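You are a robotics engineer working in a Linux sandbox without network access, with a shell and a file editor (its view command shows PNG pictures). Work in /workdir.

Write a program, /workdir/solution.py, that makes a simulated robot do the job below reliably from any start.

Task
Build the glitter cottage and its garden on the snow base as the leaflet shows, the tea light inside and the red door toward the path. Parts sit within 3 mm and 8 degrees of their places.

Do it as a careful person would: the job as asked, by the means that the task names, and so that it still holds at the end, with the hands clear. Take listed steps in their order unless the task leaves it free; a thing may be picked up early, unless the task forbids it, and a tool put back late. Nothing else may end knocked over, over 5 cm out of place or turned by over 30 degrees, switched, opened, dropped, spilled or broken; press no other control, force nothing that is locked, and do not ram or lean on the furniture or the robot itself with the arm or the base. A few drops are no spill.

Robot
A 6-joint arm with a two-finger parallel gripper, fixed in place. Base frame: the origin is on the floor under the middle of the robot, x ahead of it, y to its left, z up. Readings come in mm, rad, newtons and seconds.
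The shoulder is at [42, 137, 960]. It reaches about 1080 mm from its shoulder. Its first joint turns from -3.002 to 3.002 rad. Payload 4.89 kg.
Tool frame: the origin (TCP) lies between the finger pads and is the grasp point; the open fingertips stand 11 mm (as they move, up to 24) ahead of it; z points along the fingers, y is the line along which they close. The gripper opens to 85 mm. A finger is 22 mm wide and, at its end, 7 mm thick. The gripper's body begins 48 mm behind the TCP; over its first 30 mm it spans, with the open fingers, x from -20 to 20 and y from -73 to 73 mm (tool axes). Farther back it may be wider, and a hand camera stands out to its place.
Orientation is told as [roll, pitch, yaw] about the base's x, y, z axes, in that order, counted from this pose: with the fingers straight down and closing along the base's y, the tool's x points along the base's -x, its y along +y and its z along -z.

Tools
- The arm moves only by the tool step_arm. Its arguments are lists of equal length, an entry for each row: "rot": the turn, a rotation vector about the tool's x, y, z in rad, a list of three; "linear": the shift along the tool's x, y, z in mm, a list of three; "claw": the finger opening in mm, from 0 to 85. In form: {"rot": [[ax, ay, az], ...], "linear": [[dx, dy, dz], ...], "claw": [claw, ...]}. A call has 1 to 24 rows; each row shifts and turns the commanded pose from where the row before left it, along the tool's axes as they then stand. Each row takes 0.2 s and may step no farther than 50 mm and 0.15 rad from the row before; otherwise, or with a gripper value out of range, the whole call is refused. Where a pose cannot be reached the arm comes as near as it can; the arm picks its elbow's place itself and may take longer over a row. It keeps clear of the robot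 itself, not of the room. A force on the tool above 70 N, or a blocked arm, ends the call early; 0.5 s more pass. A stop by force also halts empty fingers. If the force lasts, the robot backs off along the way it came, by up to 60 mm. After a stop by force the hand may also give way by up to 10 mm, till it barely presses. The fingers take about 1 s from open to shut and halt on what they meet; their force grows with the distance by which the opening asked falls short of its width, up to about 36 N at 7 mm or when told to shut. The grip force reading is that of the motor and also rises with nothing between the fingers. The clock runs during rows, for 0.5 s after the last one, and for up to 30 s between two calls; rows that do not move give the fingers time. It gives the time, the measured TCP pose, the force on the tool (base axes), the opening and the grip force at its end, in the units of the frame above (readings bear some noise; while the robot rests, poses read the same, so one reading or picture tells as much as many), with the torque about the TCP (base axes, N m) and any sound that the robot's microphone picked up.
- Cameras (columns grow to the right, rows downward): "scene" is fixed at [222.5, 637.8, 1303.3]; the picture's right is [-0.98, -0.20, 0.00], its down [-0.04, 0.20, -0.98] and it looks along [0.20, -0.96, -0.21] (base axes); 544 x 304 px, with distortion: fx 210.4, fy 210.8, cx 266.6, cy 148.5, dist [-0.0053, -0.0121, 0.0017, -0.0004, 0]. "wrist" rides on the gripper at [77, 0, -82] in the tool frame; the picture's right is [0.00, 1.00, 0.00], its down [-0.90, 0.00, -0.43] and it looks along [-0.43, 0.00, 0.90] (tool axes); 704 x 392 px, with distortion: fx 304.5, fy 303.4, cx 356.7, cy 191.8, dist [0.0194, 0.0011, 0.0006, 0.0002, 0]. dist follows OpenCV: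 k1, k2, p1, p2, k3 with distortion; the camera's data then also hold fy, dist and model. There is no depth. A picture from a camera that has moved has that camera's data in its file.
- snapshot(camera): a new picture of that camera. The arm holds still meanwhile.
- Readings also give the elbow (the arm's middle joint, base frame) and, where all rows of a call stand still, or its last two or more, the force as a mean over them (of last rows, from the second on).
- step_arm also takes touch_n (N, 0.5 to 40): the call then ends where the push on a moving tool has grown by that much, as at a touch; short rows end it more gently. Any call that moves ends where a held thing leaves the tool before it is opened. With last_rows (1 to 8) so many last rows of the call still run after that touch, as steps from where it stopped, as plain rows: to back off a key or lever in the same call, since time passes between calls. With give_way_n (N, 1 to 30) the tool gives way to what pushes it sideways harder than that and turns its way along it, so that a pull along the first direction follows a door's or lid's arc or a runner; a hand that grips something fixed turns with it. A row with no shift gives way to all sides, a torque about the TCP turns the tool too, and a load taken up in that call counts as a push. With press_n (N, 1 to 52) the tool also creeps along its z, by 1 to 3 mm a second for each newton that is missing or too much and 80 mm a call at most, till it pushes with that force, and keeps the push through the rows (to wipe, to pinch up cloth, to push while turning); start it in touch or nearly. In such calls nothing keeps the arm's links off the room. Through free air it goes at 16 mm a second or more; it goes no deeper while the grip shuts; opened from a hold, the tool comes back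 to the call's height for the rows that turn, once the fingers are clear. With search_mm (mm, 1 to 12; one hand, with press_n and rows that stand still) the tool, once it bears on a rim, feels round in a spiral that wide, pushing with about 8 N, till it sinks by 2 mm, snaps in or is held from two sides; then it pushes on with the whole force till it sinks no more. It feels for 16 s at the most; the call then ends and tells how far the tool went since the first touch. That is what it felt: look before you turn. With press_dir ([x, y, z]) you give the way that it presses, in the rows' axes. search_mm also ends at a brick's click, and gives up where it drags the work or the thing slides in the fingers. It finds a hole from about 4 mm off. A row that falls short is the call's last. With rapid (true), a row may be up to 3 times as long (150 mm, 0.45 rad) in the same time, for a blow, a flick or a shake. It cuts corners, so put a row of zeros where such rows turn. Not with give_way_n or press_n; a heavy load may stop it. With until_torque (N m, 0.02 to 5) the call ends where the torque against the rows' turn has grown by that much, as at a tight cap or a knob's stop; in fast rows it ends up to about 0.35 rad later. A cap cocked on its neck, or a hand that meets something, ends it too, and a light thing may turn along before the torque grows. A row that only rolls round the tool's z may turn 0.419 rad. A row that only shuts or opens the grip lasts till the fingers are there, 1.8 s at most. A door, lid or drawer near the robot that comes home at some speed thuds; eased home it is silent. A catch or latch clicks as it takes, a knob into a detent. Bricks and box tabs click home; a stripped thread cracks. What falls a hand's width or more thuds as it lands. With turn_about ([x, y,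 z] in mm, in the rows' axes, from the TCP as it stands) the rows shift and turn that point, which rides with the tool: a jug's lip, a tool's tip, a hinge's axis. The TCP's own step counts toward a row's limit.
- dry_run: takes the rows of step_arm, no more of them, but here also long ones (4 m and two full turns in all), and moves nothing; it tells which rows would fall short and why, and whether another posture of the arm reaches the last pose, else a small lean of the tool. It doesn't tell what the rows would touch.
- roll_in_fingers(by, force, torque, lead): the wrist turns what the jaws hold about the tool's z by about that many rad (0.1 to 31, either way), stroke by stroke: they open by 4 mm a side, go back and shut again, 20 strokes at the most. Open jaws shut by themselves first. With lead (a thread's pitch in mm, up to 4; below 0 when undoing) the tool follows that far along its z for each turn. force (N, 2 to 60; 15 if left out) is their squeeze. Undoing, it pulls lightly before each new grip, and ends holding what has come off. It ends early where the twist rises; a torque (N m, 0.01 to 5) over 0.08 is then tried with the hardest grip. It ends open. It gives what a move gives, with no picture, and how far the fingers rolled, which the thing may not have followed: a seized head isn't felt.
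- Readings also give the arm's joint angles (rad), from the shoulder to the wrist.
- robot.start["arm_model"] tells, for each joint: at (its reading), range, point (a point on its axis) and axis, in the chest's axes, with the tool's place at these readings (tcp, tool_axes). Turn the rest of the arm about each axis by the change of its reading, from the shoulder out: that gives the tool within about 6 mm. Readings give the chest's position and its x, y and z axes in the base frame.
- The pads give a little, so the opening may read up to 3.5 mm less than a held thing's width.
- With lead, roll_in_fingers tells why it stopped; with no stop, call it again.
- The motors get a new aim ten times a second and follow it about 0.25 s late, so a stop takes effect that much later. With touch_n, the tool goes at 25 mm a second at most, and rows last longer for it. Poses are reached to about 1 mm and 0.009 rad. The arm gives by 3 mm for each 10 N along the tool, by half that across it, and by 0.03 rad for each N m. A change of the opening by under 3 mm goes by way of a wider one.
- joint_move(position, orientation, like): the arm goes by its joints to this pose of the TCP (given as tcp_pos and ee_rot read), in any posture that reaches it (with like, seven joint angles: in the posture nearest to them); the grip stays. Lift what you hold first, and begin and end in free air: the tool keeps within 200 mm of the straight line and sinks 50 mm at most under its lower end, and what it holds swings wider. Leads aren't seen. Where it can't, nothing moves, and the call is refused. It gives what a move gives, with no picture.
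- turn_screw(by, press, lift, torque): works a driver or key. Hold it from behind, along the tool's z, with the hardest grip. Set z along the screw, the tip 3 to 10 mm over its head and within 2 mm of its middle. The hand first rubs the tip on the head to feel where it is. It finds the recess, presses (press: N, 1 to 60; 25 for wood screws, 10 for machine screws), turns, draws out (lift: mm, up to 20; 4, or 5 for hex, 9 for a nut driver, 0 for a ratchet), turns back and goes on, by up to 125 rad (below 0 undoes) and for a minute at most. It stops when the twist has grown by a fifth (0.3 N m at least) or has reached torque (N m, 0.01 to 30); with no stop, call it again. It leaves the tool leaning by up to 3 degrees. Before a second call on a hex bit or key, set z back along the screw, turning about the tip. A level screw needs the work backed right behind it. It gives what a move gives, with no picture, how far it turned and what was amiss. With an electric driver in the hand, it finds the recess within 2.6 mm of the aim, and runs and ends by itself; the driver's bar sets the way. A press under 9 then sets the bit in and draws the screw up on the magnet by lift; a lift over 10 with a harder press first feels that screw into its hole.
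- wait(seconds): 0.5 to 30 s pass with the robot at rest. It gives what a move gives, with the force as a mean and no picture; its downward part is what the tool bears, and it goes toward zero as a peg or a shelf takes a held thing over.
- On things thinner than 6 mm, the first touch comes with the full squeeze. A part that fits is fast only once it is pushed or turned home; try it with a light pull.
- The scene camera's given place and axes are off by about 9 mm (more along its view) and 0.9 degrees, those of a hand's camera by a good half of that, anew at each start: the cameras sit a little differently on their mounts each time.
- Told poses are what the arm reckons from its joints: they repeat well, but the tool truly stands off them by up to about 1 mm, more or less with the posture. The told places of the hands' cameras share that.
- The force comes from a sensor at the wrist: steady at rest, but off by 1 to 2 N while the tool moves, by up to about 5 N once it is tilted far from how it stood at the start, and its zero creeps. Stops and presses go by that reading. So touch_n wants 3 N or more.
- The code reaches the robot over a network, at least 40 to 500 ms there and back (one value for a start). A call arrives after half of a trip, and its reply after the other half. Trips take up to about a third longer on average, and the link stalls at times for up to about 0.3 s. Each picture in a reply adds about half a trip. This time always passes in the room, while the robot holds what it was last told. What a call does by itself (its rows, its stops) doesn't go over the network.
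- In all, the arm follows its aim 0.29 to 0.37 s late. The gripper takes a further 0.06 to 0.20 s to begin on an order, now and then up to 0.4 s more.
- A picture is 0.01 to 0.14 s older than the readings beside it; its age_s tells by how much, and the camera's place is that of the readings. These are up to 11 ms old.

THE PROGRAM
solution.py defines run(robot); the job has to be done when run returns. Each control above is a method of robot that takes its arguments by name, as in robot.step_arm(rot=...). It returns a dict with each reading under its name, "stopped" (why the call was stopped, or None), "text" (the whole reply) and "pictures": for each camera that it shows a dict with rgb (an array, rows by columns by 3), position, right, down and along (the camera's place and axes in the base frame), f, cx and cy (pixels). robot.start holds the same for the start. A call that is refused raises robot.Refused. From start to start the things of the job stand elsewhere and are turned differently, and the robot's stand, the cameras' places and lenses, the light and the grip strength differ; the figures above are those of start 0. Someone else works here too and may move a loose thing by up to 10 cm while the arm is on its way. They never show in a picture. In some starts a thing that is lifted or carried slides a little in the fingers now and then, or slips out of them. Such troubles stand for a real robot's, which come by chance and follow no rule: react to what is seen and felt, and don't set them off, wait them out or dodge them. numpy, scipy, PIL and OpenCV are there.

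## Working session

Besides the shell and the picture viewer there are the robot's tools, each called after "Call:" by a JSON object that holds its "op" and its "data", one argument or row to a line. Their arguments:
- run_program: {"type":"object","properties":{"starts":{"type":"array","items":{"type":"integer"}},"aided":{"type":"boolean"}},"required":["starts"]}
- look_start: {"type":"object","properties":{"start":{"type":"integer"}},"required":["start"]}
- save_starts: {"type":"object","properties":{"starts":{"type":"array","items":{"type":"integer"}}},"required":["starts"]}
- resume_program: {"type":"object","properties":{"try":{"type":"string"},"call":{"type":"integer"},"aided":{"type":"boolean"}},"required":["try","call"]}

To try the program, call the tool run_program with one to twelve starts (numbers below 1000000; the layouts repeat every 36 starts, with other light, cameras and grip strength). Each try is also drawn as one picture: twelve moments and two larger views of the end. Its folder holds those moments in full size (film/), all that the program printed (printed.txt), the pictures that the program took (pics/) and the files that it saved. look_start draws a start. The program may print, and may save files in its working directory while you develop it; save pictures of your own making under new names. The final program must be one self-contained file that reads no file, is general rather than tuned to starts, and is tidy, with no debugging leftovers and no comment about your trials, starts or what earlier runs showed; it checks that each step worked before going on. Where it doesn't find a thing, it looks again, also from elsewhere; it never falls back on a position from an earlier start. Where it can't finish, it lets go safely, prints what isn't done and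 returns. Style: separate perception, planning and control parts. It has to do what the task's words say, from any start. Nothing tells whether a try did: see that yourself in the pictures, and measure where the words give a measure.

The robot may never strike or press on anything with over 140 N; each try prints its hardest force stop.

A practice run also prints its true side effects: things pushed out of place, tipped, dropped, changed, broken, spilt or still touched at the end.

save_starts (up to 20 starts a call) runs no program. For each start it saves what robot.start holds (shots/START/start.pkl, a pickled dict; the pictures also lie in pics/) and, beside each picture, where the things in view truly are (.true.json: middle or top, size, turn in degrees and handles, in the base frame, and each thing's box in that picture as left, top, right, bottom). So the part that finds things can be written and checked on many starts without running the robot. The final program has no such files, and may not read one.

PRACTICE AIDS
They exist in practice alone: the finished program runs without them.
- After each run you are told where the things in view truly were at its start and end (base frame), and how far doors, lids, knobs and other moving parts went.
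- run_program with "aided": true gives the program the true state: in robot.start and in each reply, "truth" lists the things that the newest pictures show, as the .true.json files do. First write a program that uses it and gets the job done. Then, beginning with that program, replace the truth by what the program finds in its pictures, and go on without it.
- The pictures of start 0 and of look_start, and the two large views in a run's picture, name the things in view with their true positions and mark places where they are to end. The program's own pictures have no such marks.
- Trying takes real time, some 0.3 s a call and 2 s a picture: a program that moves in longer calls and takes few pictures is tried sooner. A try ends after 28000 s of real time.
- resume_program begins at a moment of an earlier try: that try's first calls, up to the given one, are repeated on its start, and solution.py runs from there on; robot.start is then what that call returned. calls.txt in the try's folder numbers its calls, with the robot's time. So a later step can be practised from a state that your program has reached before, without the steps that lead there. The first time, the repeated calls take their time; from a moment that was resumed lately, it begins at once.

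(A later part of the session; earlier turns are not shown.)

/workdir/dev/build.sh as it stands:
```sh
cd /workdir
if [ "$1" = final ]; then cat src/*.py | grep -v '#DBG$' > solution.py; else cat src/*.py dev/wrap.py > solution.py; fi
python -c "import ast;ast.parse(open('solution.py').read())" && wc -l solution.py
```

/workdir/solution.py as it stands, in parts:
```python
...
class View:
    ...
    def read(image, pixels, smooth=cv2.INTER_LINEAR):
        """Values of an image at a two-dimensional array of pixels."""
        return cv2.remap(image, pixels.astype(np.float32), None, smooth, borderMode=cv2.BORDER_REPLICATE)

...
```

```bash
cd /workdir; cat src/35_search* src/37_hunt* src/50_kin*
```

```text
# =============================================================================
# Perception: finding things
# =============================================================================

def evidence(tones, colour):
    """Above zero for tones of this colour, near zero for other things, below for the bare table."""
    if colour == "table":
        return likeness(tones, "table") - 0.5
    return likeness(tones, colour) - 0.6 * likeness(tones, "table") - 0.25


def agreement(thing, views, others, colours=None):
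    """Mean evidence over the visible skin of a thing (or its parts of these colours), and that area in pixels."""
    points, normals, names = thing.solid.skin
    chosen = np.isin(names, colours) if colours else names != "shade"
    if not chosen.any():
        return 0.0, 0.0
    points, normals, names = apply(thing.pose, points[chosen]), normals[chosen] @ thing.pose[:3, :3].T, names[chosen]
    others = [other for other in others if other is not thing]
    total = area = 0.0
    for view in views:
        pixels, clear = in_sight(view, points)
        rays, distance = unit(points - view.eye), norm(points - view.eye)
        clear &= (normals * rays).sum(1) < -0.1
        clear[clear] = cast([thing] + others, view.eye, rays[clear])[0] > distance[clear] - 0.5
        weights = -(normals * rays).sum(1) * (view.focal[0] / distance) ** 2 * thing.solid.skin_area
        tones = view.read(view.tones, pixels[None])[0]
        for name in set(names[clear]):
            pick = clear & (names == name)
            total += weights[pick] @ evidence(tones[pick], name)
        area += weights[clear].sum()
    return total / max(area, 1.0), area


def silhouette(view, things):
    """Mask of what these things cover."""
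    mask = np.zeros(view.light.shape[:2], np.uint8)
    for thing in things:
        for piece in thing.solid.pieces:
            local = apply(inverse(view.pose) @ thing.pose, piece.corners)
            if local[:, 2].min() > 5:
                cv2.fillConvexPoly(mask, cv2.convexHull(view.lens(local).round().astype(np.int32)), 1)
    return mask > 0


class Search:
    """Finds things on the table by laying their coloured skin over maps of it made from several views."""

    STEP = 2.5

    def __init__(self, views, table):
        self.views, self.table = views, table
        self.axes = [np.arange(-half - 30, half + 30, self.STEP) for half in table.half]
        self.grid = np.stack(np.meshgrid(*self.axes, [0.0], indexing="ij"), -1)[:, :, 0]
        self.pixels = {}
        self.open = [self.table_mask(view) & ~view.fingers(5) for view in views]
        self.spots = apply(table.pose, self.grid)
        self.free = table.margin(self.spots) > 0

    def table_mask(self, view):
        rows, columns = np.indices(view.light.shape[:2])[:, ::4, ::4]
        rays = view.rays(np.c_[columns.ravel(), rows.ravel()] + 1.5)
        ground = view.eye + rays * ((self.table.height - view.eye[2]) / np.minimum(rays[:, 2:], -1e-3))
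        mask = (self.table.margin(ground) > 8).reshape(rows.shape)
        return cv2.resize(mask.astype(np.uint8), view.size, interpolation=cv2.INTER_NEAREST) > 0

    def explain(self, things):
        """What these things cover no longer speaks for or against any other."""
        for view, mask in zip(self.views, self.open):
            mask &= ~ndimage.binary_dilation(silhouette(view, things), iterations=2)
        for thing in things:
            local = apply(inverse(thing.pose), self.spots)[..., :2]
            if lean_of(thing.pose) < 0.2:
                self.free &= ((local < thing.solid.low[:2]) | (local > thing.solid.high[:2])).any(-1)

    def layer(self, maps, height):
        """The views' evidence, summed, for each spot of the table at this height above it."""
        projections = self.pixels.get(height) or [
            view.project(self.spots + UP * height).astype(np.float32) for view in self.views]
        if height < 60:
            self.pixels[height] = projections
        return sum(cv2.remap(image, pixels, None, cv2.INTER_LINEAR) for image, pixels in zip(maps, projections))

    def template(self, things, count):
        """Skin points of things that are posed about the origin, with weights, and a rim of bare table."""
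        points, weights, colours = [], [], []
        for thing in things:
            skin, normals, names = thing.solid.skin
            upward = normals @ thing.pose[2, :3]
            keep = (upward > -0.3) & (names != "shade")
            points.append(apply(thing.pose, skin[keep]))
            weights.append((0.4 + upward[keep]) * thing.solid.skin_area)
            colours.append(names[keep])
        points, weights, colours = map(np.concatenate, (points, weights, colours))
        for name in set(colours):
            weights[colours == name] /= weights[colours == name].sum() ** 0.4
        pick = np.searchsorted(np.cumsum(weights), (np.arange(count) + 0.5) / count * weights.sum())
        around = np.array([heading(angle)[:2] for angle in np.linspace(0, 2 * np.pi, 16, endpoint=False)])
        hull = ConvexHull((points[:, None, :2] + 9 * around).reshape(-1, 2))
        outline = hull.points[np.r_[hull.vertices, hull.vertices[0]]]
        along = np.r_[0, np.cumsum(norm(np.diff(outline, axis=0)))]
        stations = np.linspace(0, along[-1], count // 3, endpoint=False)
        rim = np.c_[np.interp(stations, along, outline[:, 0]), np.interp(stations, along, outline[:, 1]), 0 * stations]
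        return np.vstack([points[pick], rim]), np.r_[colours[pick], ["table"] * len(rim)]

    def candidates(self, things, yaws=(0.0,), count=150):
        """Yields poses on the table for things that are posed about the origin, the likeliest first."""
        points, colours = self.template(things, count)
        border, heights = int(norm(points[:, :2]).max() / self.STEP) + 2, 4 * np.round(points[:, 2] / 4)
        offsets = [border + np.round(points @ turn(UP * (yaw - self.table.yaw)).T / self.STEP).astype(int) for yaw in yaws]
        rows, columns = self.free.shape
        scores = np.zeros((len(yaws), rows, columns), np.float32)
        for name in np.unique(colours):
            maps = [np.float32(evidence(view.tones, name) * mask) for view, mask in zip(self.views, self.open)]
            for height in np.unique(heights[colours == name]):
                layer, chosen = np.pad(self.layer(maps, height), border), (colours == name) & (heights == height)
                for score, shifts in zip(scores, offsets):
                    for row, column, _ in shifts[chosen]:
                        score += layer[row:row + rows, column:column + columns]
        best, best_yaws = np.where(self.free, scores.max(0), -np.inf), np.take(yaws, scores.argmax(0))
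        while best.max() > 0:
            spot = np.unravel_index(best.argmax(), best.shape)
            yield upright(*self.spots[spot], best_yaws[spot])
            best[norm(self.spots - self.spots[spot]) < 14] = -np.inf


class Prospect:
    """What a view should show of known things, on a coarse grid of its pixels."""

    STEP = 4

    def __init__(self, view, things, table):
        rows, columns = np.indices(view.light.shape[:2])[:, ::self.STEP, ::self.STEP] + (self.STEP - 1) / 2
        rays = view.rays(np.c_[columns.ravel(), rows.ravel()])
        depth, _, colours = cast(things, view.eye, rays)
        depth = np.minimum(depth, (table.height - view.eye[2]) / np.minimum(rays[:, 2], -1e-3))
        self.view, self.depth, self.colours = view, depth.reshape(rows.shape), colours.reshape(rows.shape)
        self.points = view.eye + rays.reshape(*rows.shape, 3) * self.depth[..., None]
        self.cell = self.STEP * self.depth / view.focal[0]
        self.wall = (self.colours == "table") & (table.overhang(self.points).max(-1) > -10)
        self.unknown = (ndimage.binary_dilation(self.colours == "paper", iterations=2)
                        | (self.colours == "table") & (table.margin(self.points) < 10) & ~self.wall)

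    def coarse(self, image):
        return cv2.resize(np.float32(image), self.depth.shape[::-1], interpolation=cv2.INTER_AREA)

    def fine(self, grid):
        return cv2.resize(np.float32(grid), self.view.size, interpolation=cv2.INTER_NEAREST)

    def novelty(self, colours):
        """For each of these colours: how much better each pixel goes with it than with what is expected there."""
        tones, expected = self.view.tones, np.maximum(self.fine(self.unknown), 0.3)
        for name in set(self.colours.ravel()):
            near = self.fine(ndimage.binary_dilation(self.colours == name))
            expected = np.maximum(expected, near * likeness(tones, name))
        wall, bare_wall = self.fine(self.wall), tones.copy()
        if wall.any():
            bare_wall[..., :2] = np.median(tones[wall > 0], axis=0)[:2]
        return np.stack([(likeness(tones, name) - np.maximum(expected, np.minimum(1, 2 * wall * likeness(bare_wall, name))))
                         * ~self.view.fingers() for name in colours])


class Hunt:
    """Finds a part that may lie any way up, by what the views show and the known things do not explain."""

    def __init__(self, part, views, others, table, floor):
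        self.part, self.views, self.others, self.table, self.floor = part, views, others, table, floor
        points, normals, colours = part.solid.skin
        names, numbers, counts = np.unique(colours, return_inverse=True, return_counts=True)
        shares = np.cumsum((colours != "shade") / counts[numbers] ** 0.4)
        pick = np.searchsorted(shares, (np.arange(240) + 0.5) / 240 * shares[-1])
        self.points, self.normals, self.numbers = points[pick] - part.solid.centre, normals[pick], numbers[pick]
        self.prospects = [Prospect(view, others, table) for view in views]
        self.maps = [prospect.novelty(names) for prospect in self.prospects]
        self.random = np.random.default_rng(0)

    def seeds(self, near=None):
        """Yields points around which the views agree on something new in the part's colours, the likeliest first."""
        axes = [np.arange(-half, half, 4) for half in self.table.half] + [np.arange(4, 130, 8)]
        grid = apply(self.table.pose, np.stack(np.meshgrid(*axes, indexing="ij"), -1))
        shares, votes = np.bincount(self.numbers, minlength=len(self.maps[0])) ** 0.3, np.zeros(grid.shape[:3])
        for view, prospect, maps in zip(self.views, self.prospects, self.maps):
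            pixels = view.project(grid).reshape(len(grid), -1, 2)
            new = np.float32(np.max(np.maximum(maps, 0) * shares[:, None, None], axis=0))
            free = view.read(prospect.fine(prospect.depth), pixels) > norm(grid - view.eye).reshape(len(grid), -1) - 6
            votes += (view.read(new, pixels) * free * view.within(pixels)).reshape(votes.shape)
        votes = ndimage.gaussian_filter(votes ** 2, (2, 2, 0.5)) / (1 + axes[2] / 100)
        if near is not None:
            votes *= 0.3 + np.exp(-(norm((grid - near)[..., :2]) / 130) ** 2)
        while votes.max() > 0.01:
            seed = grid[np.unravel_index(votes.argmax(), votes.shape)]
            yield seed
            votes[norm((grid - seed)[..., :2]) < 55] = 0

    def clearance(self, rotations, middles):
        """How far the part is above the table, the base or the rack, for each rotation and place of its middle."""
        clouds = (self.points @ rotations[batch].transpose(0, 2, 1) + middles[batch, None] for batch in batches(len(middles), 500))
        return np.concatenate([(points[..., 2] - self.floor(points)).min(1) for points in clouds])

    def gain(self, rotations, middles, stride=1):
        """How much that is new the part explains, for each rotation and place of its middle."""
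        points = self.points[::stride] @ rotations.transpose(0, 2, 1) + middles[:, None]
        normals = self.normals[::stride] @ rotations.transpose(0, 2, 1)
        total = 0.0
        for view, prospect, maps in zip(self.views, self.prospects, self.maps):
            rays, pixels = points - view.eye, view.project(points)
            columns, rows = np.moveaxis(np.clip(pixels.round().astype(int), 0, view.size - 1), -1, 0)
            distance = norm(rays)
            seen = view.within(pixels) & (distance < prospect.depth[rows // prospect.STEP, columns // prospect.STEP] + 6)
            facing = np.maximum(-(normals * rays).sum(-1) / distance, 0)
            total += 4 * (seen * facing * maps[self.numbers[::stride], rows, columns]).mean(1) / len(self.views)
        return total

    def merit(self, rotations, middles, stride):
        """The gain, less a penalty for being sunk in or afloat."""
        clearance = self.clearance(rotations, middles)
        gain = np.concatenate([self.gain(rotations[batch], middles[batch], stride) for batch in batches(len(middles), 500)])
        return gain - 0.02 * np.maximum(-clearance - 1, 0) - 0.003 * np.maximum(clearance - 2, 0)

    def guesses(self, seed, count=6000):
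        """Rotations and middles near a seed: half of them lie on a face of the part's hull, the rest anyhow."""
        random, solid = self.random, self.part.solid
        faces = Piece(solid.corners, "shade", False).planes[:, :3]
        lying = np.array([swing(unit(face + 1e-4), -UP) for face in faces[random.integers(len(faces), size=200)]])
        lying[:60 * self.part.kind.flat] = turn(np.outer(np.arange(60) % 2 - 0.5, [np.pi, 0, 0]))[:60 * self.part.kind.flat]
        lying = turn(np.outer(random.uniform(0, 2 * np.pi, count // 2), UP)) @ lying[np.arange(count // 2) % len(lying)]
        rotations = np.vstack([lying, Rotation.from_quat(random.normal(size=(count // 2, 4))).as_matrix()])
        middles = seed + random.normal(size=(count, 3)) * [1, 1, 0.3] * (4 + solid.radius / 5)
        dropped = random.random(count) < 0.75
        middles[:, 2] -= dropped * self.clearance(rotations, middles)
        return rotations, middles

    def poses(self, seed):
        """Likely poses near a seed: the best of many guesses, each improved by ever smaller random steps."""
        rotations, middles = self.guesses(seed)
        merits = self.merit(rotations, middles, 4)
        for index, step in enumerate(8 * 0.85 ** np.arange(16)):
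            best = np.argsort(-merits)[:max(6, round(64 * 0.8 ** index))]
            steps = self.random.normal(size=(len(best), 40, 6)) * (self.random.random((len(best), 40, 6)) < 0.5) * step
            steps[:, 0] = 0
            rotations = turn(steps[..., 3:].reshape(-1, 3) * 1.5 / self.part.solid.radius) @ rotations[best].repeat(40, 0)
            middles = steps[..., :3].reshape(-1, 3) + middles[best].repeat(40, 0)
            merits = self.merit(rotations, middles, 2 if index < 6 else 1)
            winners = merits.reshape(-1, 40).argmax(1) + 40 * np.arange(len(best))
            rotations, middles, merits = rotations[winners], middles[winners], merits[winners]
        return [frame(middles[i] - rotations[i] @ self.part.solid.centre, rotations[i]) for i in np.argsort(-merits)]

    def rated(self, pose):
        """A pose fitted to the pictures' edges, and how well it then goes with edges and colours."""
        middle = frame(apply(pose, self.part.solid.centre))
        result = fit(self.part.at(pose), self.views, self.others, (4, 4, 3, 0.1, 0.1, 0.1), 4, middle)
        gain = self.gain(result.pose[None, :3, :3], apply(result.pose, self.part.solid.centre)[None])[0]
        note("   hunted", apply(result.pose, self.part.solid.centre), np.degrees(lean_of(result.pose)), result.support, result.amount, gain)  #DBG
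        return result.pose, result.support * result.amount / (result.amount + 15) + min(gain, 8 * gain)

    def best(self, seed, likely=()):
        """The best pose near a seed and its rating. The likeliest is also tried turned over, as it looks much alike."""
        poses, centre = self.poses(seed), frame(self.part.solid.centre)
        poses = [pose for index, pose in enumerate(poses) if all(gap_between(pose, other)[0] > 4 for other in poses[:index])]
        best = max((self.rated(pose) for pose in poses[:3] + list(likely)), key=lambda rated: rated[1])
        flips = [best[0] @ centre @ frame(rotation=turn(axis * np.pi)) @ inverse(centre) for axis in np.eye(3)]
        return max([best] + [self.rated(pose) for pose in flips[:3 * self.part.kind.flat]], key=lambda rated: rated[1])

# =============================================================================
# Planning
# =============================================================================

class Kinematics:
    """Closed-form kinematics of the six-joint arm, elbow up, from the robot's own model."""

    def __init__(self, start):
        model = start["arm_model"]
        points = np.array(model["point"]) + start["chest position"]
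        lateral = heading(model["at"][0] + np.pi / 2)
        flat = points - np.outer((points - points[0]) @ lateral, lateral)
        self.origin = points[0]
        self.upper_arm = norm(flat[3] - flat[1])
        self.forearm = norm(flat[4] - flat[3])
        self.wrist_link = norm(flat[6] - flat[5] - np.array(model["axis"][6]) * (
            (flat[6] - flat[5]) @ model["axis"][6]))
        self.tool_length = (np.array(model["tcp"]) - model["point"][5]) @ model["axis"][6]
        self.side_offset = (points[5] - points[0]) @ lateral
        self.limits = np.array(model["range"])[[0, 1, 3, 4, 5, 6]]

    def solve(self, poses):
        """For a stack of tool poses: joint angles, spare reach, and points along the arm."""
        poses = np.asarray(poses).reshape(-1, 4, 4)
        tool_x, tool_z = poses[:, :3, 0], poses[:, :3, 2]
        centre = poses[:, :3, 3] - self.tool_length * tool_z - self.origin
        radius = np.maximum(norm(centre[:, :2]), self.side_offset + 1)
        pan = np.arctan2(centre[:, 1], centre[:, 0]) - np.arcsin(self.side_offset / radius)
        radial = np.stack([np.cos(pan), np.sin(pan), 0 * pan], 1)
        lateral = np.cross(UP, radial)
        link = unit(np.cross(tool_z, lateral))
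        wrist = centre - self.wrist_link * link - self.side_offset * lateral
        out, up = (wrist * radial).sum(1), wrist[:, 2]
        span = np.hypot(out, up)
        a, b = self.upper_arm, self.forearm
        bend = np.arccos(np.clip((span ** 2 - a * a - b * b) / (2 * a * b), -1, 1))
        lift = np.arctan2(out, up) - np.arctan2(b * np.sin(bend), a + b * np.cos(bend))
        pitch = lift + bend + np.arctan2(link[:, 2], (link * radial).sum(1))
        swing = np.arccos(np.clip((tool_z * lateral).sum(1), -1, 1))
        roll = np.arctan2((tool_x * np.cross(link, tool_z)).sum(1), -(tool_x * link).sum(1))
        joints = np.stack([pan, lift, bend, pitch, swing, roll], 1)
        elbow = a * (np.sin(lift)[:, None] * radial + np.cos(lift)[:, None] * UP)
        links = dict(elbow=elbow + self.origin, wrist=wrist + self.origin, centre=centre + self.origin,
                     lateral=lateral, link=link)
        return joints, a + b - span, links

    def rotation(self, joints):
        pan, lift, bend, pitch, swing, roll = joints
        return (turn(UP * pan) @ turn([0, lift + bend - pitch, 0]) @ turn([np.pi / 2 - swing, 0, 0])
                @ FINGERS_DOWN @ turn(UP * roll))

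    def reachable(self, poses, spare=6.0):
        joints, reach, _ = self.solve(poses)
        inside = (joints > self.limits[:, 0] + 0.06) & (joints < self.limits[:, 1] - 0.06)
        return inside.all(1) & (reach > spare)

    def sweep(self, a, b, step=40.0):
        """Poses from just after a up to b that turn the wrist the way its joints allow."""
        (first, last), _, links = self.solve([a, b])
        count = max(norm(b[:3, 3] - a[:3, 3]) / step, norm(np.diff(links["centre"], axis=0))[0] / step,
                    abs(last - first)[3:].sum() / 0.12, gap_between(a, b)[1] / 0.12, 1)
        poses = []
        for share in np.linspace(0, 1, int(np.ceil(count)) + 1)[1:-1]:
            rotation = self.rotation(first + share * (last - first))
            position = links["centre"].T @ [1 - share, share] + self.tool_length * rotation[:, 2]
            position[2] = a[2, 3] + share * (b[2, 3] - a[2, 3])
            poses.append(frame(position, rotation))
        return poses + [b]
```

```bash
cd /workdir; cat src/55_plan* src/60_task*
```

```text
class Motion:
    """Chooses viewpoints and ways that the arm can reach and that keep clear of everything."""

    AMPLE = 25.0
    FLAT_GAIN = 4.0     # the heights of the table, the base and the rack are so much surer than other places

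    def __init__(self, kinematics, scene):
        self.kinematics, self.scene = kinematics, scene
        self.brush = 0.0    # by how much the hand's generous shape may overlap light things, when there is no other way

    def arm_spheres(self, poses):
        """Centres of spheres of 50 mm radius that cover the wrist and the forearm."""
        links = self.kinematics.solve(poses)[2]
        centre, wrist, elbow, tool = links["centre"], links["wrist"], links["elbow"], poses[:, :3, 2]
        corner = centre - self.kinematics.wrist_link * links["link"]
        return np.stack([centre + 60 * tool, centre, centre - 25 * tool, (centre + corner) / 2, corner,
                         corner - 25 * links["link"], (corner + wrist) / 2, wrist, wrist - 8 * links["lateral"]]
                        + [wrist + share * (elbow - wrist) for share in (0.15, 0.3, 0.5, 0.75, 1)], 1)

    def room(self, poses, bodies, obstacles):
        """For each pose of the hand, how near the arm and the bodies on it (solid, pose in hand) come to anything."""
        poses = np.asarray(poses).reshape(-1, 4, 4)
        spheres = self.arm_spheres(poses)
        room = np.minimum(self.AMPLE, self.scene.table.wall_room(spheres).min(1) - 50)
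        for thing in obstacles:
            near = norm(spheres - thing.centre) < thing.solid.radius + 50 + self.AMPLE
            if near.any():
                np.minimum.at(room, near.nonzero()[0], thing.solid.distance(apply(inverse(thing.pose), spheres[near])) - 50)
        for solid, place in bodies:
            placed = poses @ place
            corners = solid.corners @ placed[:, :3, :3].transpose(0, 2, 1) + placed[:, None, :3, 3]
            room = np.minimum(room, self.scene.table.wall_room(corners).min(1))
            room = np.minimum(room, self.FLAT_GAIN * (corners[..., 2].min(1) - self.scene.table.height))
            low, high = corners.min(1) - self.AMPLE, corners.max(1) + self.AMPLE
            for thing in obstacles:
                probes, back = apply(thing.pose, thing.solid.probes), inverse(thing.pose)
                flat = thing.solid in (self.scene.base.solid, self.scene.rack.solid)
                near = (low < probes.max(0)).all(1) & (high > probes.min(0)).all(1) & (room > 0)
                for index in near.nonzero()[0]:
                    inside = probes[((probes > low[index]) & (probes < high[index])).all(1)]
                    gap = min(solid.distance(apply(inverse(placed[index]), inside)).min(initial=self.AMPLE),
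                              thing.solid.distance(apply(back, corners[index])).min())
                    room[index] = min(room[index], self.FLAT_GAIN * gap if flat else gap + self.brush)
        return room

    def bodies(self, opening, held=None):
        """The hand, and the held part as (part, its pose in the hand)."""
        return [(hand_shape(round(opening)), np.eye(4))] + ([(held[0].solid, held[1])] if held else [])

    def passable(self, poses, bodies, obstacles, margin):
        if not self.kinematics.reachable(poses, 3).all():
            return False
        turning = abs(np.diff(self.kinematics.solve(poses)[0], axis=0))
        return turning.max(initial=0) < 1 and (self.room(poses, bodies, obstacles) > margin).all()

    def exits(self, pose, bodies, obstacles, level):
        """Yields ways from a pose up to where the hand and its load are above a level."""
        lowest = min(apply(pose @ place, solid.corners)[:, 2].min() for solid, place in bodies)
        needed = max(0.0, level - lowest)
        margin = np.clip(self.room(pose, bodies, obstacles)[0] - 2, 0.5, 8)
        inward = unit((self.kinematics.origin - pose[:3, 3]) * [1, 1, 0])
        middle = unit((self.scene.table.point(-1.3, 0) - pose[:3, 3]) * [1, 1, 0])
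        pulls = [0 * UP] + [way * length for length in (30, 70, 130, 220) for way in (inward, middle)]
        sidesteps = [length * heading(angle) for length in (0, 25, 60) for angle in turns(8 if length else 1)]
        for extra, pull, margin in [*itertools.product((0, 70), pulls, [margin]), *itertools.product([0], sidesteps, (margin, 0))]:
            for share in (0.7, 0.35, 0.0) if pull.any() and needed else (0.0,):
                bend, end = raised(pose, share * needed), shifted(pose, UP * (needed + extra) + pull)
                step = min(20, 2 * margin + 8)
                way = [pose] + (line_of_poses(pose, bend, step) if share else []) + line_of_poses(bend, end, step)
                if self.passable(way[1:], bodies, obstacles, margin):
                    yield way
                    break

    def has_exit(self, pose, opening):
        return any(self.exits(pose, self.bodies(opening), self.scene.things(), self.scene.table.height + HOUSE_HEIGHT + 20))

    def crossings(self, start, goal, loaded):
        """Yields level ways between two poses; with a load also detours, and only such as stay over the table."""
        sweep = self.kinematics.sweep(start, goal, 30)
        if not loaded:
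            yield sweep
            return
        table, side = self.scene.table, unit(np.cross(UP, goal[:3, 3] - start[:3, 3]))
        least = min(70, table.margin(np.array([start[:3, 3], goal[:3, 3]])).min() - 5)
        for detour, way in itertools.product((0, 40, -40, 80, -80, 130, -130), (line_of_poses(start, goal, 30), sweep)):
            shares = np.linspace(0, 1, len(way) + 1)[1:]
            bulges = detour * np.minimum(1, 3 * np.minimum(shares, 1 - shares))
            corners = [start] + [shifted(pose, side * bulge) for pose, bulge in zip(way, bulges)]
            poses = [pose for a, b in zip(corners, corners[1:]) for pose in line_of_poses(a, b, 20, 0.13)]
            if table.margin(np.array(poses)[:, :3, 3]).min() > least:
                yield poses

    def route_above(self, level, start, goal, bodies, obstacles, tries, margin):
        """Poses that lead up from the start, across above a level, and down to the goal; or None."""
        outs, ins = (self.exits(pose, bodies, obstacles, level) for pose in (start, goal))
        ways_out, ways_in = [], []
        for _ in range(tries):
            ways_out += itertools.islice(outs, 1)
            ways_in += itertools.islice(ins, 1)
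            pairs = [(out, back) for out in ways_out[-1:] for back in ways_in] + [
                (out, back) for out in ways_out[:-1] for back in ways_in[-1:]]
            for out, back in pairs:
                ends = self.room([out[-1], back[-1]], bodies, obstacles) - 2
                for crossing in self.crossings(out[-1], back[-1], len(bodies) > 1):
                    away = norm(np.array(crossing)[:, None, :3, 3] - [out[-1][:3, 3], back[-1][:3, 3]])
                    if self.passable(crossing, bodies, obstacles, np.minimum(margin, (ends + away / 8).min(1))):
                        return out[1:] + out[-1:] + crossing + back[::-1]
        return None

    def route(self, start, goal, opening, held=None):
        """Poses that lead from start to goal: over the top of everything, or with a load as low as is safe; or None."""
        bodies, obstacles = self.bodies(opening, held), self.scene.things(*([held[0]] if held else []))
        top = self.scene.table.height + HOUSE_HEIGHT + 20
        if held:
            top = max([top - 70] + [part.corners[:, 2].max() + 20 for part in obstacles if isinstance(part, Part)])
        for level in [*np.arange(self.scene.table.height + 30, top - 10, 20)] * bool(held) + [top]:
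            route = self.route_above(level, start, goal, bodies, obstacles, 14 if level == top else 1, 15)
            if route:
                return route
        return None

    def viewpoints(self, target, distances, tilts, mount, headroom):
        """Reachable, clear poses of the empty hand from which the camera looks at a target."""
        poses, hand, table = [], hand_shape(WIDE_OPEN), self.scene.table
        for distance, tilt, azimuth, roll in itertools.product(distances, tilts, turns(12) + table.yaw, turns(8)):
            sight = heading(azimuth) * np.sin(tilt) - UP * np.cos(tilt)
            rotation = turn(sight * roll) @ hand_rotation(azimuth, tilt - CAMERA_SLANT)
            pose = frame(target - sight * distance - rotation @ mount[:3, 3], rotation)
            if rotation[2, 2] < -0.62 and apply(pose, hand.corners)[:, 2].min() > table.height + headroom:
                poses.append(pose)
        poses = np.reshape(poses, (-1, 4, 4))
        poses = poses[self.comfortable(poses, 15)]
        return poses[self.room(poses, self.bodies(WIDE_OPEN), self.scene.things()) >= self.AMPLE]

    def overlook(self, eye, target, mount):
        """The hand's pose with the camera at eye, or as near to it as the arm gets, looking at the target."""
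        for _ in range(30):
            sight = target - eye
            yaw = self.scene.table.yaw + np.clip(wrap(np.arctan2(sight[1], sight[0]) - self.scene.table.yaw), -0.6, 0.6)
            rotation = hand_rotation(yaw, np.arctan2(sight @ heading(yaw), -sight[2]) - CAMERA_SLANT)
            pose = frame(eye - rotation @ mount[:3, 3], rotation)
            if self.comfortable(pose, 15)[0]:
                break
            eye = eye + 15 * unit((self.kinematics.origin - eye) * [1, 1, 0.3])
        return pose

    def comfortable(self, poses, spare=5.0):
        """Whether poses are reached with something to spare in every joint."""
        joints = self.kinematics.solve(poses)[0]
        return self.kinematics.reachable(poses, spare) & (abs(joints[:, 5]) < 2.85) & (abs(joints[:, 4] - np.pi / 2) < 1.1)

    def strain(self, hands, shape, rises, obstacles, spare=5.0):
        """For poses of the hand, and the ways up from them: a cost for tight reach and room; inf where it fails."""
        hands = np.asarray(hands)
        lifted = [hands.copy() for _ in rises]
        cost = np.zeros(len(hands))
        for poses, rise in zip(lifted, rises):
            poses[:, :3, 3] += rise * way_up(hands)
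            cost[~self.comfortable(poses, spare)] = np.inf
        for poses in lifted:
            live = np.isfinite(cost)
            if live.any():
                room = self.room(poses[live], [(shape, np.eye(4))], obstacles)
                reach = self.kinematics.solve(poses[live])[1]
                cost[live] = np.maximum(cost[live], np.where(room > 2, 8 / np.maximum(room, 1) + 3 / reach, np.inf))
        return cost


@dataclass(eq=False)
class Place:
    """A pose at which a part can be taken or let go."""
    pose: np.ndarray
    alike: int = 1          # in how many turns about its own z the part may be put here
    depth: float = 0.0      # how far it goes down in guides
    holder: Thing = None
    seat: Seat = None
    after: "Place" = None   # where it tips to when let go
    cost: float = 0.0
    strains: dict = field(default_factory=dict)


@dataclass
class Transfer:
    """A part, how it is gripped, and the place and the pose that it is taken to."""
    part: Part
    grip: Grip
    place: Place
    goal: np.ndarray
    cost: float


def overhead(solid, pose, grip):
    """How far above a grip the fingertips are clear of the thing."""
    return max(45.0, apply(pose, solid.corners)[:, 2].max() - apply(pose, grip.middle)[2] + 17)


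def resting(solid, rotation, spot):
    """The pose with this rotation in which a solid's middle is over a spot and its lowest corner as high."""
    corners = solid.corners @ rotation.T
    return frame(spot - np.r_[(rotation @ solid.centre)[:2], corners[:, 2].min()], rotation)


def tipped(solid, pose):
    """The pose to which a tilted solid rocks back about its lowest corner."""
    corners, axis = apply(pose, solid.corners), pose[:3, abs(pose[2, :3]).argmax()]
    pivot = corners[corners[:, 2] < corners[:, 2].min() + 0.3].mean(0)
    return frame(pivot, swing(axis * np.sign(axis[2]), UP)) @ frame(-pivot) @ pose


class Errand:
    """Plans the transfers of one part among given obstacles."""

    def __init__(self, motion, part, obstacles, spare=5.0):
        self.motion, self.scene, self.spare = motion, motion.scene, spare
        self.part, self.kind, self.obstacles = part, part.kind, obstacles

    def strain(self, place, row):
        """What each grip of a row costs at a place."""
        grip = row[0]
        if grip not in place.strains:
            top = max(overhead(self.kind.solid, place.pose, grip), place.depth + 30)
            place.strains[grip] = self.motion.strain([place.pose @ turn.pose for turn in row], hand_shape(
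                grip.ajar, round(grip.width)), (0, 20, top), self.obstacles, self.spare)
        return place.strains[grip]

    def along(self, row, taking, place):
        """The cheapest transfer to a place by a grip of this row, each of which costs so much to take."""
        steps = np.arange(0, len(row), len(row) // place.alike)
        costs = taking[:, None] + self.strain(place, row)[(np.arange(len(row))[:, None] + steps) % len(row)]
        index, step = np.unravel_index(costs.argmin(), costs.shape)
        goal = spun(place.pose, turns(len(row))[steps[step]])
        return Transfer(self.part, row[index], place, goal, costs.min() + place.cost)

    def between(self, source, place):
        """The cheapest transfer from one place to another, or None."""
        best, ceiling = None, np.inf
        for row in self.kind.rows:
            costs = np.array([grip.cost + 2 * self.part.tried_grips.count(grip) for grip in row], float)
            if costs.min() + place.cost + 0.7 < ceiling and (row[0].precise or not place.seat):
                costs += self.strain(source, row)
                if np.isfinite(costs).any():
                    transfer = self.along(row, costs, place)
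                    if transfer.cost < ceiling:
                        best, ceiling = transfer, transfer.cost
        return best

    def seat_place(self, seat):
        base = self.scene.base
        return Place(base.pose @ seat.pose, self.kind.alike, seat.depth, base, seat)

    def spots(self, avoid=(), count=8):
        """Roomy spots that the arm reaches with ease, the best first, each with a cost. A plate may also lie on the base."""
        table, base = self.scene.table, self.scene.base
        spots = np.array([table.point(*shares) for shares in itertools.product(np.linspace(-1, 1, 27), np.linspace(-1, 1, 37))])
        on_base = (abs(apply(inverse(base.pose), spots)[:, :2]) < base.solid.high[:2] - 28).all(1) & (self.kind.flat and not avoid)
        spots[on_base, 2] = base.pose[2, 3]
        room = np.min([thing.solid.distance(apply(inverse(thing.pose), spots + UP * rise)) - 50 * (thing in avoid)
                       + 1000 * (on_base & (thing is base)) for thing in self.obstacles + list(avoid) for rise in (6, 22)], axis=0)
        room = np.minimum(room, table.margin(spots) - (10 if self.kind.flat else 35)) - 0.4 * norm(self.kind.solid.high - self.kind.solid.low)
< truncated lines 262-307 >
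...foot) + max(foot)) / 2, 0, 0])
            if self.part.at(raised(pose, 10)).gap(others, 10) > 6:
                yield Place(pose, 2, RACK_GROOVE_DEPTH, rack, after=Place(tipped(solid, pose)))

    def perches(self, level):
        """Yields places where a gable lies on the base with one side sticking out, so that the pads get well past its rim."""
        base, solid = self.scene.base, self.kind.solid
        others = [thing for thing in self.obstacles if thing is not base]
        for angle, share, flip in itertools.product(turns(4), (-0.9, 0, 0.9), turns(2)):
            spot = heading(angle) * (base.solid.high - 19) + share * heading(angle + np.pi / 2) * (base.solid.high - 50)
            yaw = yaw_of(base.pose) + angle + flip - yaw_of(level)
            pose = resting(solid, turn(UP * yaw) @ level, apply(base.pose, spot))
            if self.part.at(pose).gap(others, 10) > 6:
                yield Place(pose)

    def direct(self, seat):
        """The transfer straight to the seat, or None."""
        return None if self.part.faceless else self.between(Place(self.part.rest), self.seat_place(seat))

    def staged(self, seat):
        """The first of several transfers that end at the seat, or None."""
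        here, goal, tiers = Place(self.part.rest), self.seat_place(seat), self.stops()

        @lru_cache(maxsize=None)
        def leads_on(place, tier):
            return bool(self.between(place.after or place, goal)) or any(
                self.between(place.after or place, stop) and leads_on(stop, lower)
                for lower in range(tier) for stop in tiers[lower])

        for tier, stops in enumerate(tiers):
            for transfer in sorted(filter(None, (self.between(here, stop) for stop in stops)), key=lambda t: t.cost):
                if leads_on(transfer.place, tier):
                    return transfer
        return None

    def asides(self, avoid):
        """Yields transfers to other places, away from these things; the best first."""
        here = Place(self.part.rest)
        for stops in self.stops(avoid):
            stops = [stop for stop in stops if norm((self.part.at(stop.pose).centre - self.part.centre)[:2]) > 30]
            yield from sorted(filter(None, (self.between(here, stop) for stop in stops)), key=lambda transfer: transfer.cost)

    def held(self, grip, seat=None):
        """A transfer of the part as it is held: to the seat if one is given, else to any stop; or None."""
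        row = [grip.spun(yaw) for yaw in turns(self.kind.sides)]
        taking = np.where(np.arange(len(row)) == 0, 0, np.inf)
        anyhow = (Place(resting(self.kind.solid, turn(UP * yaw) @ self.part.pose[:3, :3], spot))
                  for spot, _ in self.spots() for yaw in turns(8))
        places = [self.seat_place(seat)] if seat else itertools.chain(*self.stops(), anyhow)
        return next((transfer for transfer in (self.along(row, taking, place) for place in places)
                     if np.isfinite(transfer.cost)), None)

    def shifts(self):
        """Level shifts that take the lying part freely to a less awkward place; the best first."""
        part, scene, table = self.part, self.scene, self.scene.table
        least_gaps = [min(part.gap([thing], 5), 3) - 1 for thing in self.obstacles]
        least_margin = min(15, table.margin(part.corners).min())

        def is_free(shift):
            moved = part.at(shifted(part.pose, shift))
            return table.margin(moved.corners).min() >= least_margin and all(
                moved.gap([thing], 5) >= least for thing, least in zip(self.obstacles, least_gaps))

        def cost_at(shift):
            centre = part.centre + shift
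            floor = scene.floor(centre[None])[0]
            lying = part.at(shifted(part.pose, shift + UP * (floor - part.corners[:, 2].min())))
            others = [thing for thing in self.obstacles if thing is not scene.base or floor < table.height + BASE_HEIGHT - 3]
            room = min(lying.gap(others, 60), table.margin(lying.corners).min() - 10)
            far = norm((centre - self.motion.kinematics.origin)[:2])
            return self.awkwardness(centre, room + 8) + (room < 1) + norm(shift) / 300 + max(far - 900, 0) / 20

        options = [shift for angle in turns(24) for shift in list(
            itertools.takewhile(is_free, np.outer(np.arange(8, 200, 8), heading(angle))))[1::2]]
        costs, present = np.array([cost_at(shift) for shift in options]), cost_at(0 * UP)
        return [options[index] for index in costs.argsort() if costs[index] < present - 0.3]

    def push_by(self, shift):
        """How the shut fingers get behind the part, low enough to catch its rim, and push it by a shift; or None."""
        part, way, shape = self.part, unit(shift), hand_shape(0)
        skin = apply(part.pose, part.solid.skin[0])
        skin = skin[abs((skin - part.centre) @ np.cross(UP, way)) < 9]
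        rim = skin[skin @ way < (skin @ way).min() + 5]
        behind = part.centre + way * ((rim - part.centre) @ way).min() - 5 * way
        outward = unit((behind - self.motion.kinematics.origin) * [1, 1, 0])
        floors = self.scene.floor(np.linspace(behind - 15 * way, behind + shift, 20))
        hands = []
        leans = [lean * outward for lean in (0, 0.25, 0.5)] + [0.6 * wall for wall in self.scene.table.to_walls]
        for lean, yaw in itertools.product(leans, turns(4) + np.arctan2(way[1], way[0])):
            rotation = turn(np.cross(lean, UP)) @ hand_rotation(yaw)
            tips = fingers_shape(0).corners @ rotation.T
            tips = tips[tips[:, 2] < tips[:, 2].min() + 13]
            offset = tips.mean(0) + way * ((tips - tips.mean(0)) @ way).max()
            height = max(floors.max() + 0.8, rim[:, 2].min() - 3)
            hands += [frame(np.r_[(behind - offset)[:2], height - tips[:, 2].min()], rotation)] * int(height < rim[:, 2].max() - 1.2)
        if not hands:
            return None
        costs = 2 * np.array(hands)[:, 2, 2] + self.motion.strain(hands, shape, (0, 20, 50), self.obstacles + [part])
        for share in np.linspace(0.2, 1, 5) if np.isfinite(costs).any() else ():
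            costs += self.motion.strain([shifted(hand, share * shift) for hand in hands], shape, (0, 30), self.obstacles) / 5
        if np.isinf(costs.min()) or not self.motion.has_exit(raised(hands[costs.argmin()], 50), 0):
            return None
        hand = inverse(part.pose) @ hands[costs.argmin()]
        return Push(part, Grip(hand, apply(hand, UP * fingertip_lead(0)), 0), shift)

    def push(self):
        return next(filter(None, map(self.push_by, self.shifts())), None)


@dataclass
class Push:
    """A part that lies where no grip gets at it, the shut hand behind it, and the shift that frees it."""
    part: Part
    grip: Grip
    shift: np.ndarray


@dataclass
class Slide:
    """The base or the rack, how it is gripped, and the pose that it is slid to."""
    thing: Thing
    grip: Grip
    goal: np.ndarray
    blockers: list


class Planner:
    """Chooses what to move next, and where to."""

    def __init__(self, motion):
        self.motion, self.scene = motion, motion.scene

    def errand(self, part, *ignored, spare=5.0):
        return Errand(self.motion, part, self.scene.things(part, *ignored), spare)

    def direct(self, parts, seat):
        return min(filter(None, (self.errand(part).direct(seat) for part in parts)), key=lambda t: t.cost, default=None)

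    def staged(self, parts, seat):
        return next(filter(None, (self.errand(part).staged(seat) for part in parts)), None)

    def unblocking(self, part, seat):
        """A transfer that takes a loose neighbour, or a plate in the rack, out of a part's way to its seat; or None."""
        scene = self.scene
        ends = [part, part.at(scene.base.pose @ seat.pose)]
        loose = [other for other in scene.parts if other.pose is not None and not other.home and other is not part]
        near = sorted(loose, key=lambda other: other.gap(ends, 250))[:4]
        plates = scene.riders(scene.rack) if part.kind.flat and not part.standing else []

        def is_free(gone, *newcomers):
            errand = Errand(self.motion, part, scene.things(part, *gone) + list(newcomers))
            return errand.direct(seat) or errand.staged(seat)

        def clearing(others, choice):
            """The first of the transfers that set the others aside, if the part's way is free after the last."""
            transfers, newcomers = [], []
            for other in others:
                errand = Errand(self.motion, other, scene.things(*others[:len(transfers) + 1]) + newcomers)
                transfers += itertools.islice(errand.asides(ends), choice, choice + 1)
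                if len(transfers) == len(newcomers):
                    return None
                newcomers.append(other.at(transfers[-1].goal))
            return transfers[0] if is_free(others, *newcomers) else None

        suspects = list(dict.fromkeys(near + plates))
        groups = [[other] for other in suspects] + [near[:count] for count in range(2, len(near) + 1)]
        transfers = (clearing(group, choice) for group in groups if is_free(group) for choice in range(4 if len(group) == 1 else 1))
        return next(filter(None, transfers), None) if suspects and is_free(suspects) else None

    def dismantling(self, part):
        """A transfer that takes off a seated part, if that is on the way to a loose one that no grip gets at; or None."""
        scene = self.scene
        seated = [other for seat in LEAFLET_ORDER[::-1] for other in scene.parts if other.seat is seat and other is not part]
        house = [other for other in seated if other.seat in HOUSE]
        garden = sorted((other for other in seated if other not in house), key=lambda other: other.gap([part], 150))[:3]
        groups = [garden[:some] + house[:more] for some in range(len(garden) + 1) for more in range(len(house) + 1)]
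        for group in sorted(groups + [[other] for other in garden[1:]], key=len):
            if any(self.errand(part, *group).asides([scene.base])):
                transfers = (transfer for other in group if other not in house[1:]
                             for transfer in self.errand(other).asides([scene.base, part]))
                return next(transfers, None)
        return None

    def slide_to(self, thing, goal):
        """How the base or the rack is slid to a goal, once the loose parts in its way are gone; or None."""
        scene, riders = self.scene, self.scene.riders(thing)
        way = [thing.at(pose) for pose in line_of_poses(thing.pose, goal, 12, 0.08)]
        others = scene.things(thing, *riders)
        blockers = [other for other in others if other.gap(way, 10) < min(6.0, other.gap([thing], 10) - 1)]
        if scene.table.margin(goal[:3, 3]) < 65 or any(not isinstance(part, Part) or part.holder for part in blockers):
            return None
        grips = BASE_GRIPS if thing is scene.base else RACK_GRIPS
        costs = np.zeros(len(grips))
        for pose in (thing.pose, goal):
            obstacles = scene.assembly(thing, pose)[1:] + [other for other in others if other not in blockers]
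            costs += [self.motion.strain([pose @ grip.pose], hand_shape(grip.ajar), (0, 25, 50), obstacles)[0] for grip in grips]
        return Slide(thing, grips[costs.argmin()], goal, blockers) if np.isfinite(costs.min()) else None

    def slide_till(self, thing, home, wanted, distances, yaws, modest):
        """The slide that takes the base or the rack least far from home, so that wanted(its pose) holds; or None."""
        moves = [(distance + 150 * abs(yaw) + 200 * (distance > modest), distance, angle, yaw) for distance in distances
                 for angle in np.linspace(np.pi / 2, 3 * np.pi / 2, 9)[:9 if distance else 1] for yaw in yaws]
        best, ceiling = None, np.inf
        for cost, distance, angle, yaw in sorted(moves):
            goal = spun(shifted(home, distance * heading(self.scene.table.yaw + angle)), yaw)
            slide = cost < ceiling and wanted(goal) and self.slide_to(thing, goal)
            if slide and cost + 50 * len(slide.blockers) < ceiling:
                best, ceiling = slide, cost + 50 * len(slide.blockers)
        return best

    def seats_in_reach(self, base_pose, spare):
        """Whether, with the base there, the hand gets to each seat once the seats before it are taken."""
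        scene = self.scene
        seated = [Part(seat.kind.name, seat.kind.solid, base_pose @ seat.pose, seat.kind) for seat in LEAFLET_ORDER]
        for crowded, (index, seat) in itertools.product((False, True), enumerate(LEAFLET_ORDER)):
            obstacles = [scene.base.at(base_pose), scene.leaflet] + seated[:index] if crowded else []
            errand, place = Errand(self.motion, seated[index], obstacles, spare), Place(seated[index].pose, depth=seat.depth)
            if not any(np.isfinite(errand.strain(place, row)).any() for row in seat.kind.rows if row[0].precise):
                return False
        return True

    def plates_in_reach(self, rack_pose, spare):
        """Whether, with the rack there, the plates that stand in it can go straight to their seats, each in its turn."""
        scene, rack = self.scene, self.scene.rack
        waiting = dict(zip(scene.riders(rack), scene.assembly(rack, rack_pose)[1:]))

        def in_reach(part, seat):
            others = [plate for other, plate in waiting.items() if other is not part]
            errand = Errand(self.motion, part, [scene.leaflet, rack.at(rack_pose)] + others, spare)
            return errand.between(Place(rack_pose @ inverse(rack.pose) @ part.rest), errand.seat_place(seat))

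        for seat in filter(lambda seat: not scene.is_filled(seat), LEAFLET_ORDER):
            parts = [part for part in waiting if part.kind is seat.kind and part.standing]
            taken = next((part for part in parts if in_reach(part, seat)), None)
            if parts and not taken:
                return False
            waiting.pop(taken, None)
        return True

    def base_slide(self, home):
        """A slide that brings all seats within reach; None if they are, or if there is none."""
        base = self.scene.base
        if self.seats_in_reach(base.pose, 9):
            return None
        return self.slide_till(base, home, lambda pose: self.seats_in_reach(pose, 13), (0, 15, 25, 35, 44, 60, 80),
                               np.radians((0, 7, -7, 14, -14, 21, -21)), modest=45)

    def rack_slide(self, home):
        """A slide that brings all plates within reach; None if they are, or if there is none."""
        rack = self.scene.rack
        if self.plates_in_reach(rack.pose, 5):
            return None
        return self.slide_till(rack, home, lambda pose: self.plates_in_reach(pose, 9), range(0, 150, 15),
                               np.radians((0, 8, -8, 16, -16, 25, -25)), modest=100)
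```

```bash
cd /workdir; sh dev/build.sh final; python -m pyflakes solution.py 2>&1 | head; python -m pycodestyle --max-line-length=140 solution.py 2>&1 | head -5; awk 'length>120' solution.py | wc -l; awk 'length>130' solution.py | wc -l;  awk 'length>140 {print NR": "length}' solution.py; python - <<'E'
import ast,re,collections
s=open('solution.py').read(); t=ast.parse(s)
words=collections.Counter(re.findall(r'[A-Za-z_]\w*',s))
names=set()
for n in ast.walk(t):
    if isinstance(n,(ast.FunctionDef,ast.ClassDef)): names.add(n.name)
    elif isinstance(n,ast.Name) and isinstance(n.ctx,ast.Store): names.add(n.id)
    elif isinstance(n,ast.Attribute) and isinstance(n.ctx,ast.Store): names.add(n.attr)
print([n for n in names if words[n]<2])
# locals stored but never loaded
for f in ast.walk(t):
    if isinstance(f,ast.FunctionDef):
        st={n.id for n in ast.walk(f) if isinstance(n,ast.Name) and isinstance(n.ctx,ast.Store)}|{a.arg for a in f.args.args}
        ld={n.id for n in ast.walk(f) if isinstance(n,ast.Name) and isinstance(n.ctx,ast.Load)}
        u=st-ld-{'_','self','cls'}
        if u: print(f.name,f.lineno,u)
print(re.findall(r'note\(|_tb|off\(|DBG|truth|open\(',s))
E
grep -n -A3 -B1 '^$' solution.py | grep -c . ; python - <<'E'
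import re
s=open('/workdir/solution.py').read()
print([s[:m.start()].count('\n') for m in re.finditer(r'\n\n\n\n',s)], [s[:m.start()].count('\n') for m in re.finditer(r'[^\n]\n\n(# ====|class |def |@data)',s)])
E
```

```text
3114 solution.py
python3.13: No module named pyflakes
python3.13: No module named pycodestyle
69
11
2065: 142
[]
explain 1075 {'mask'}
candidates 1114 {'score'}
[]
2010
[156, 1802] [162, 706, 1010, 1733, 1737, 2368]
```

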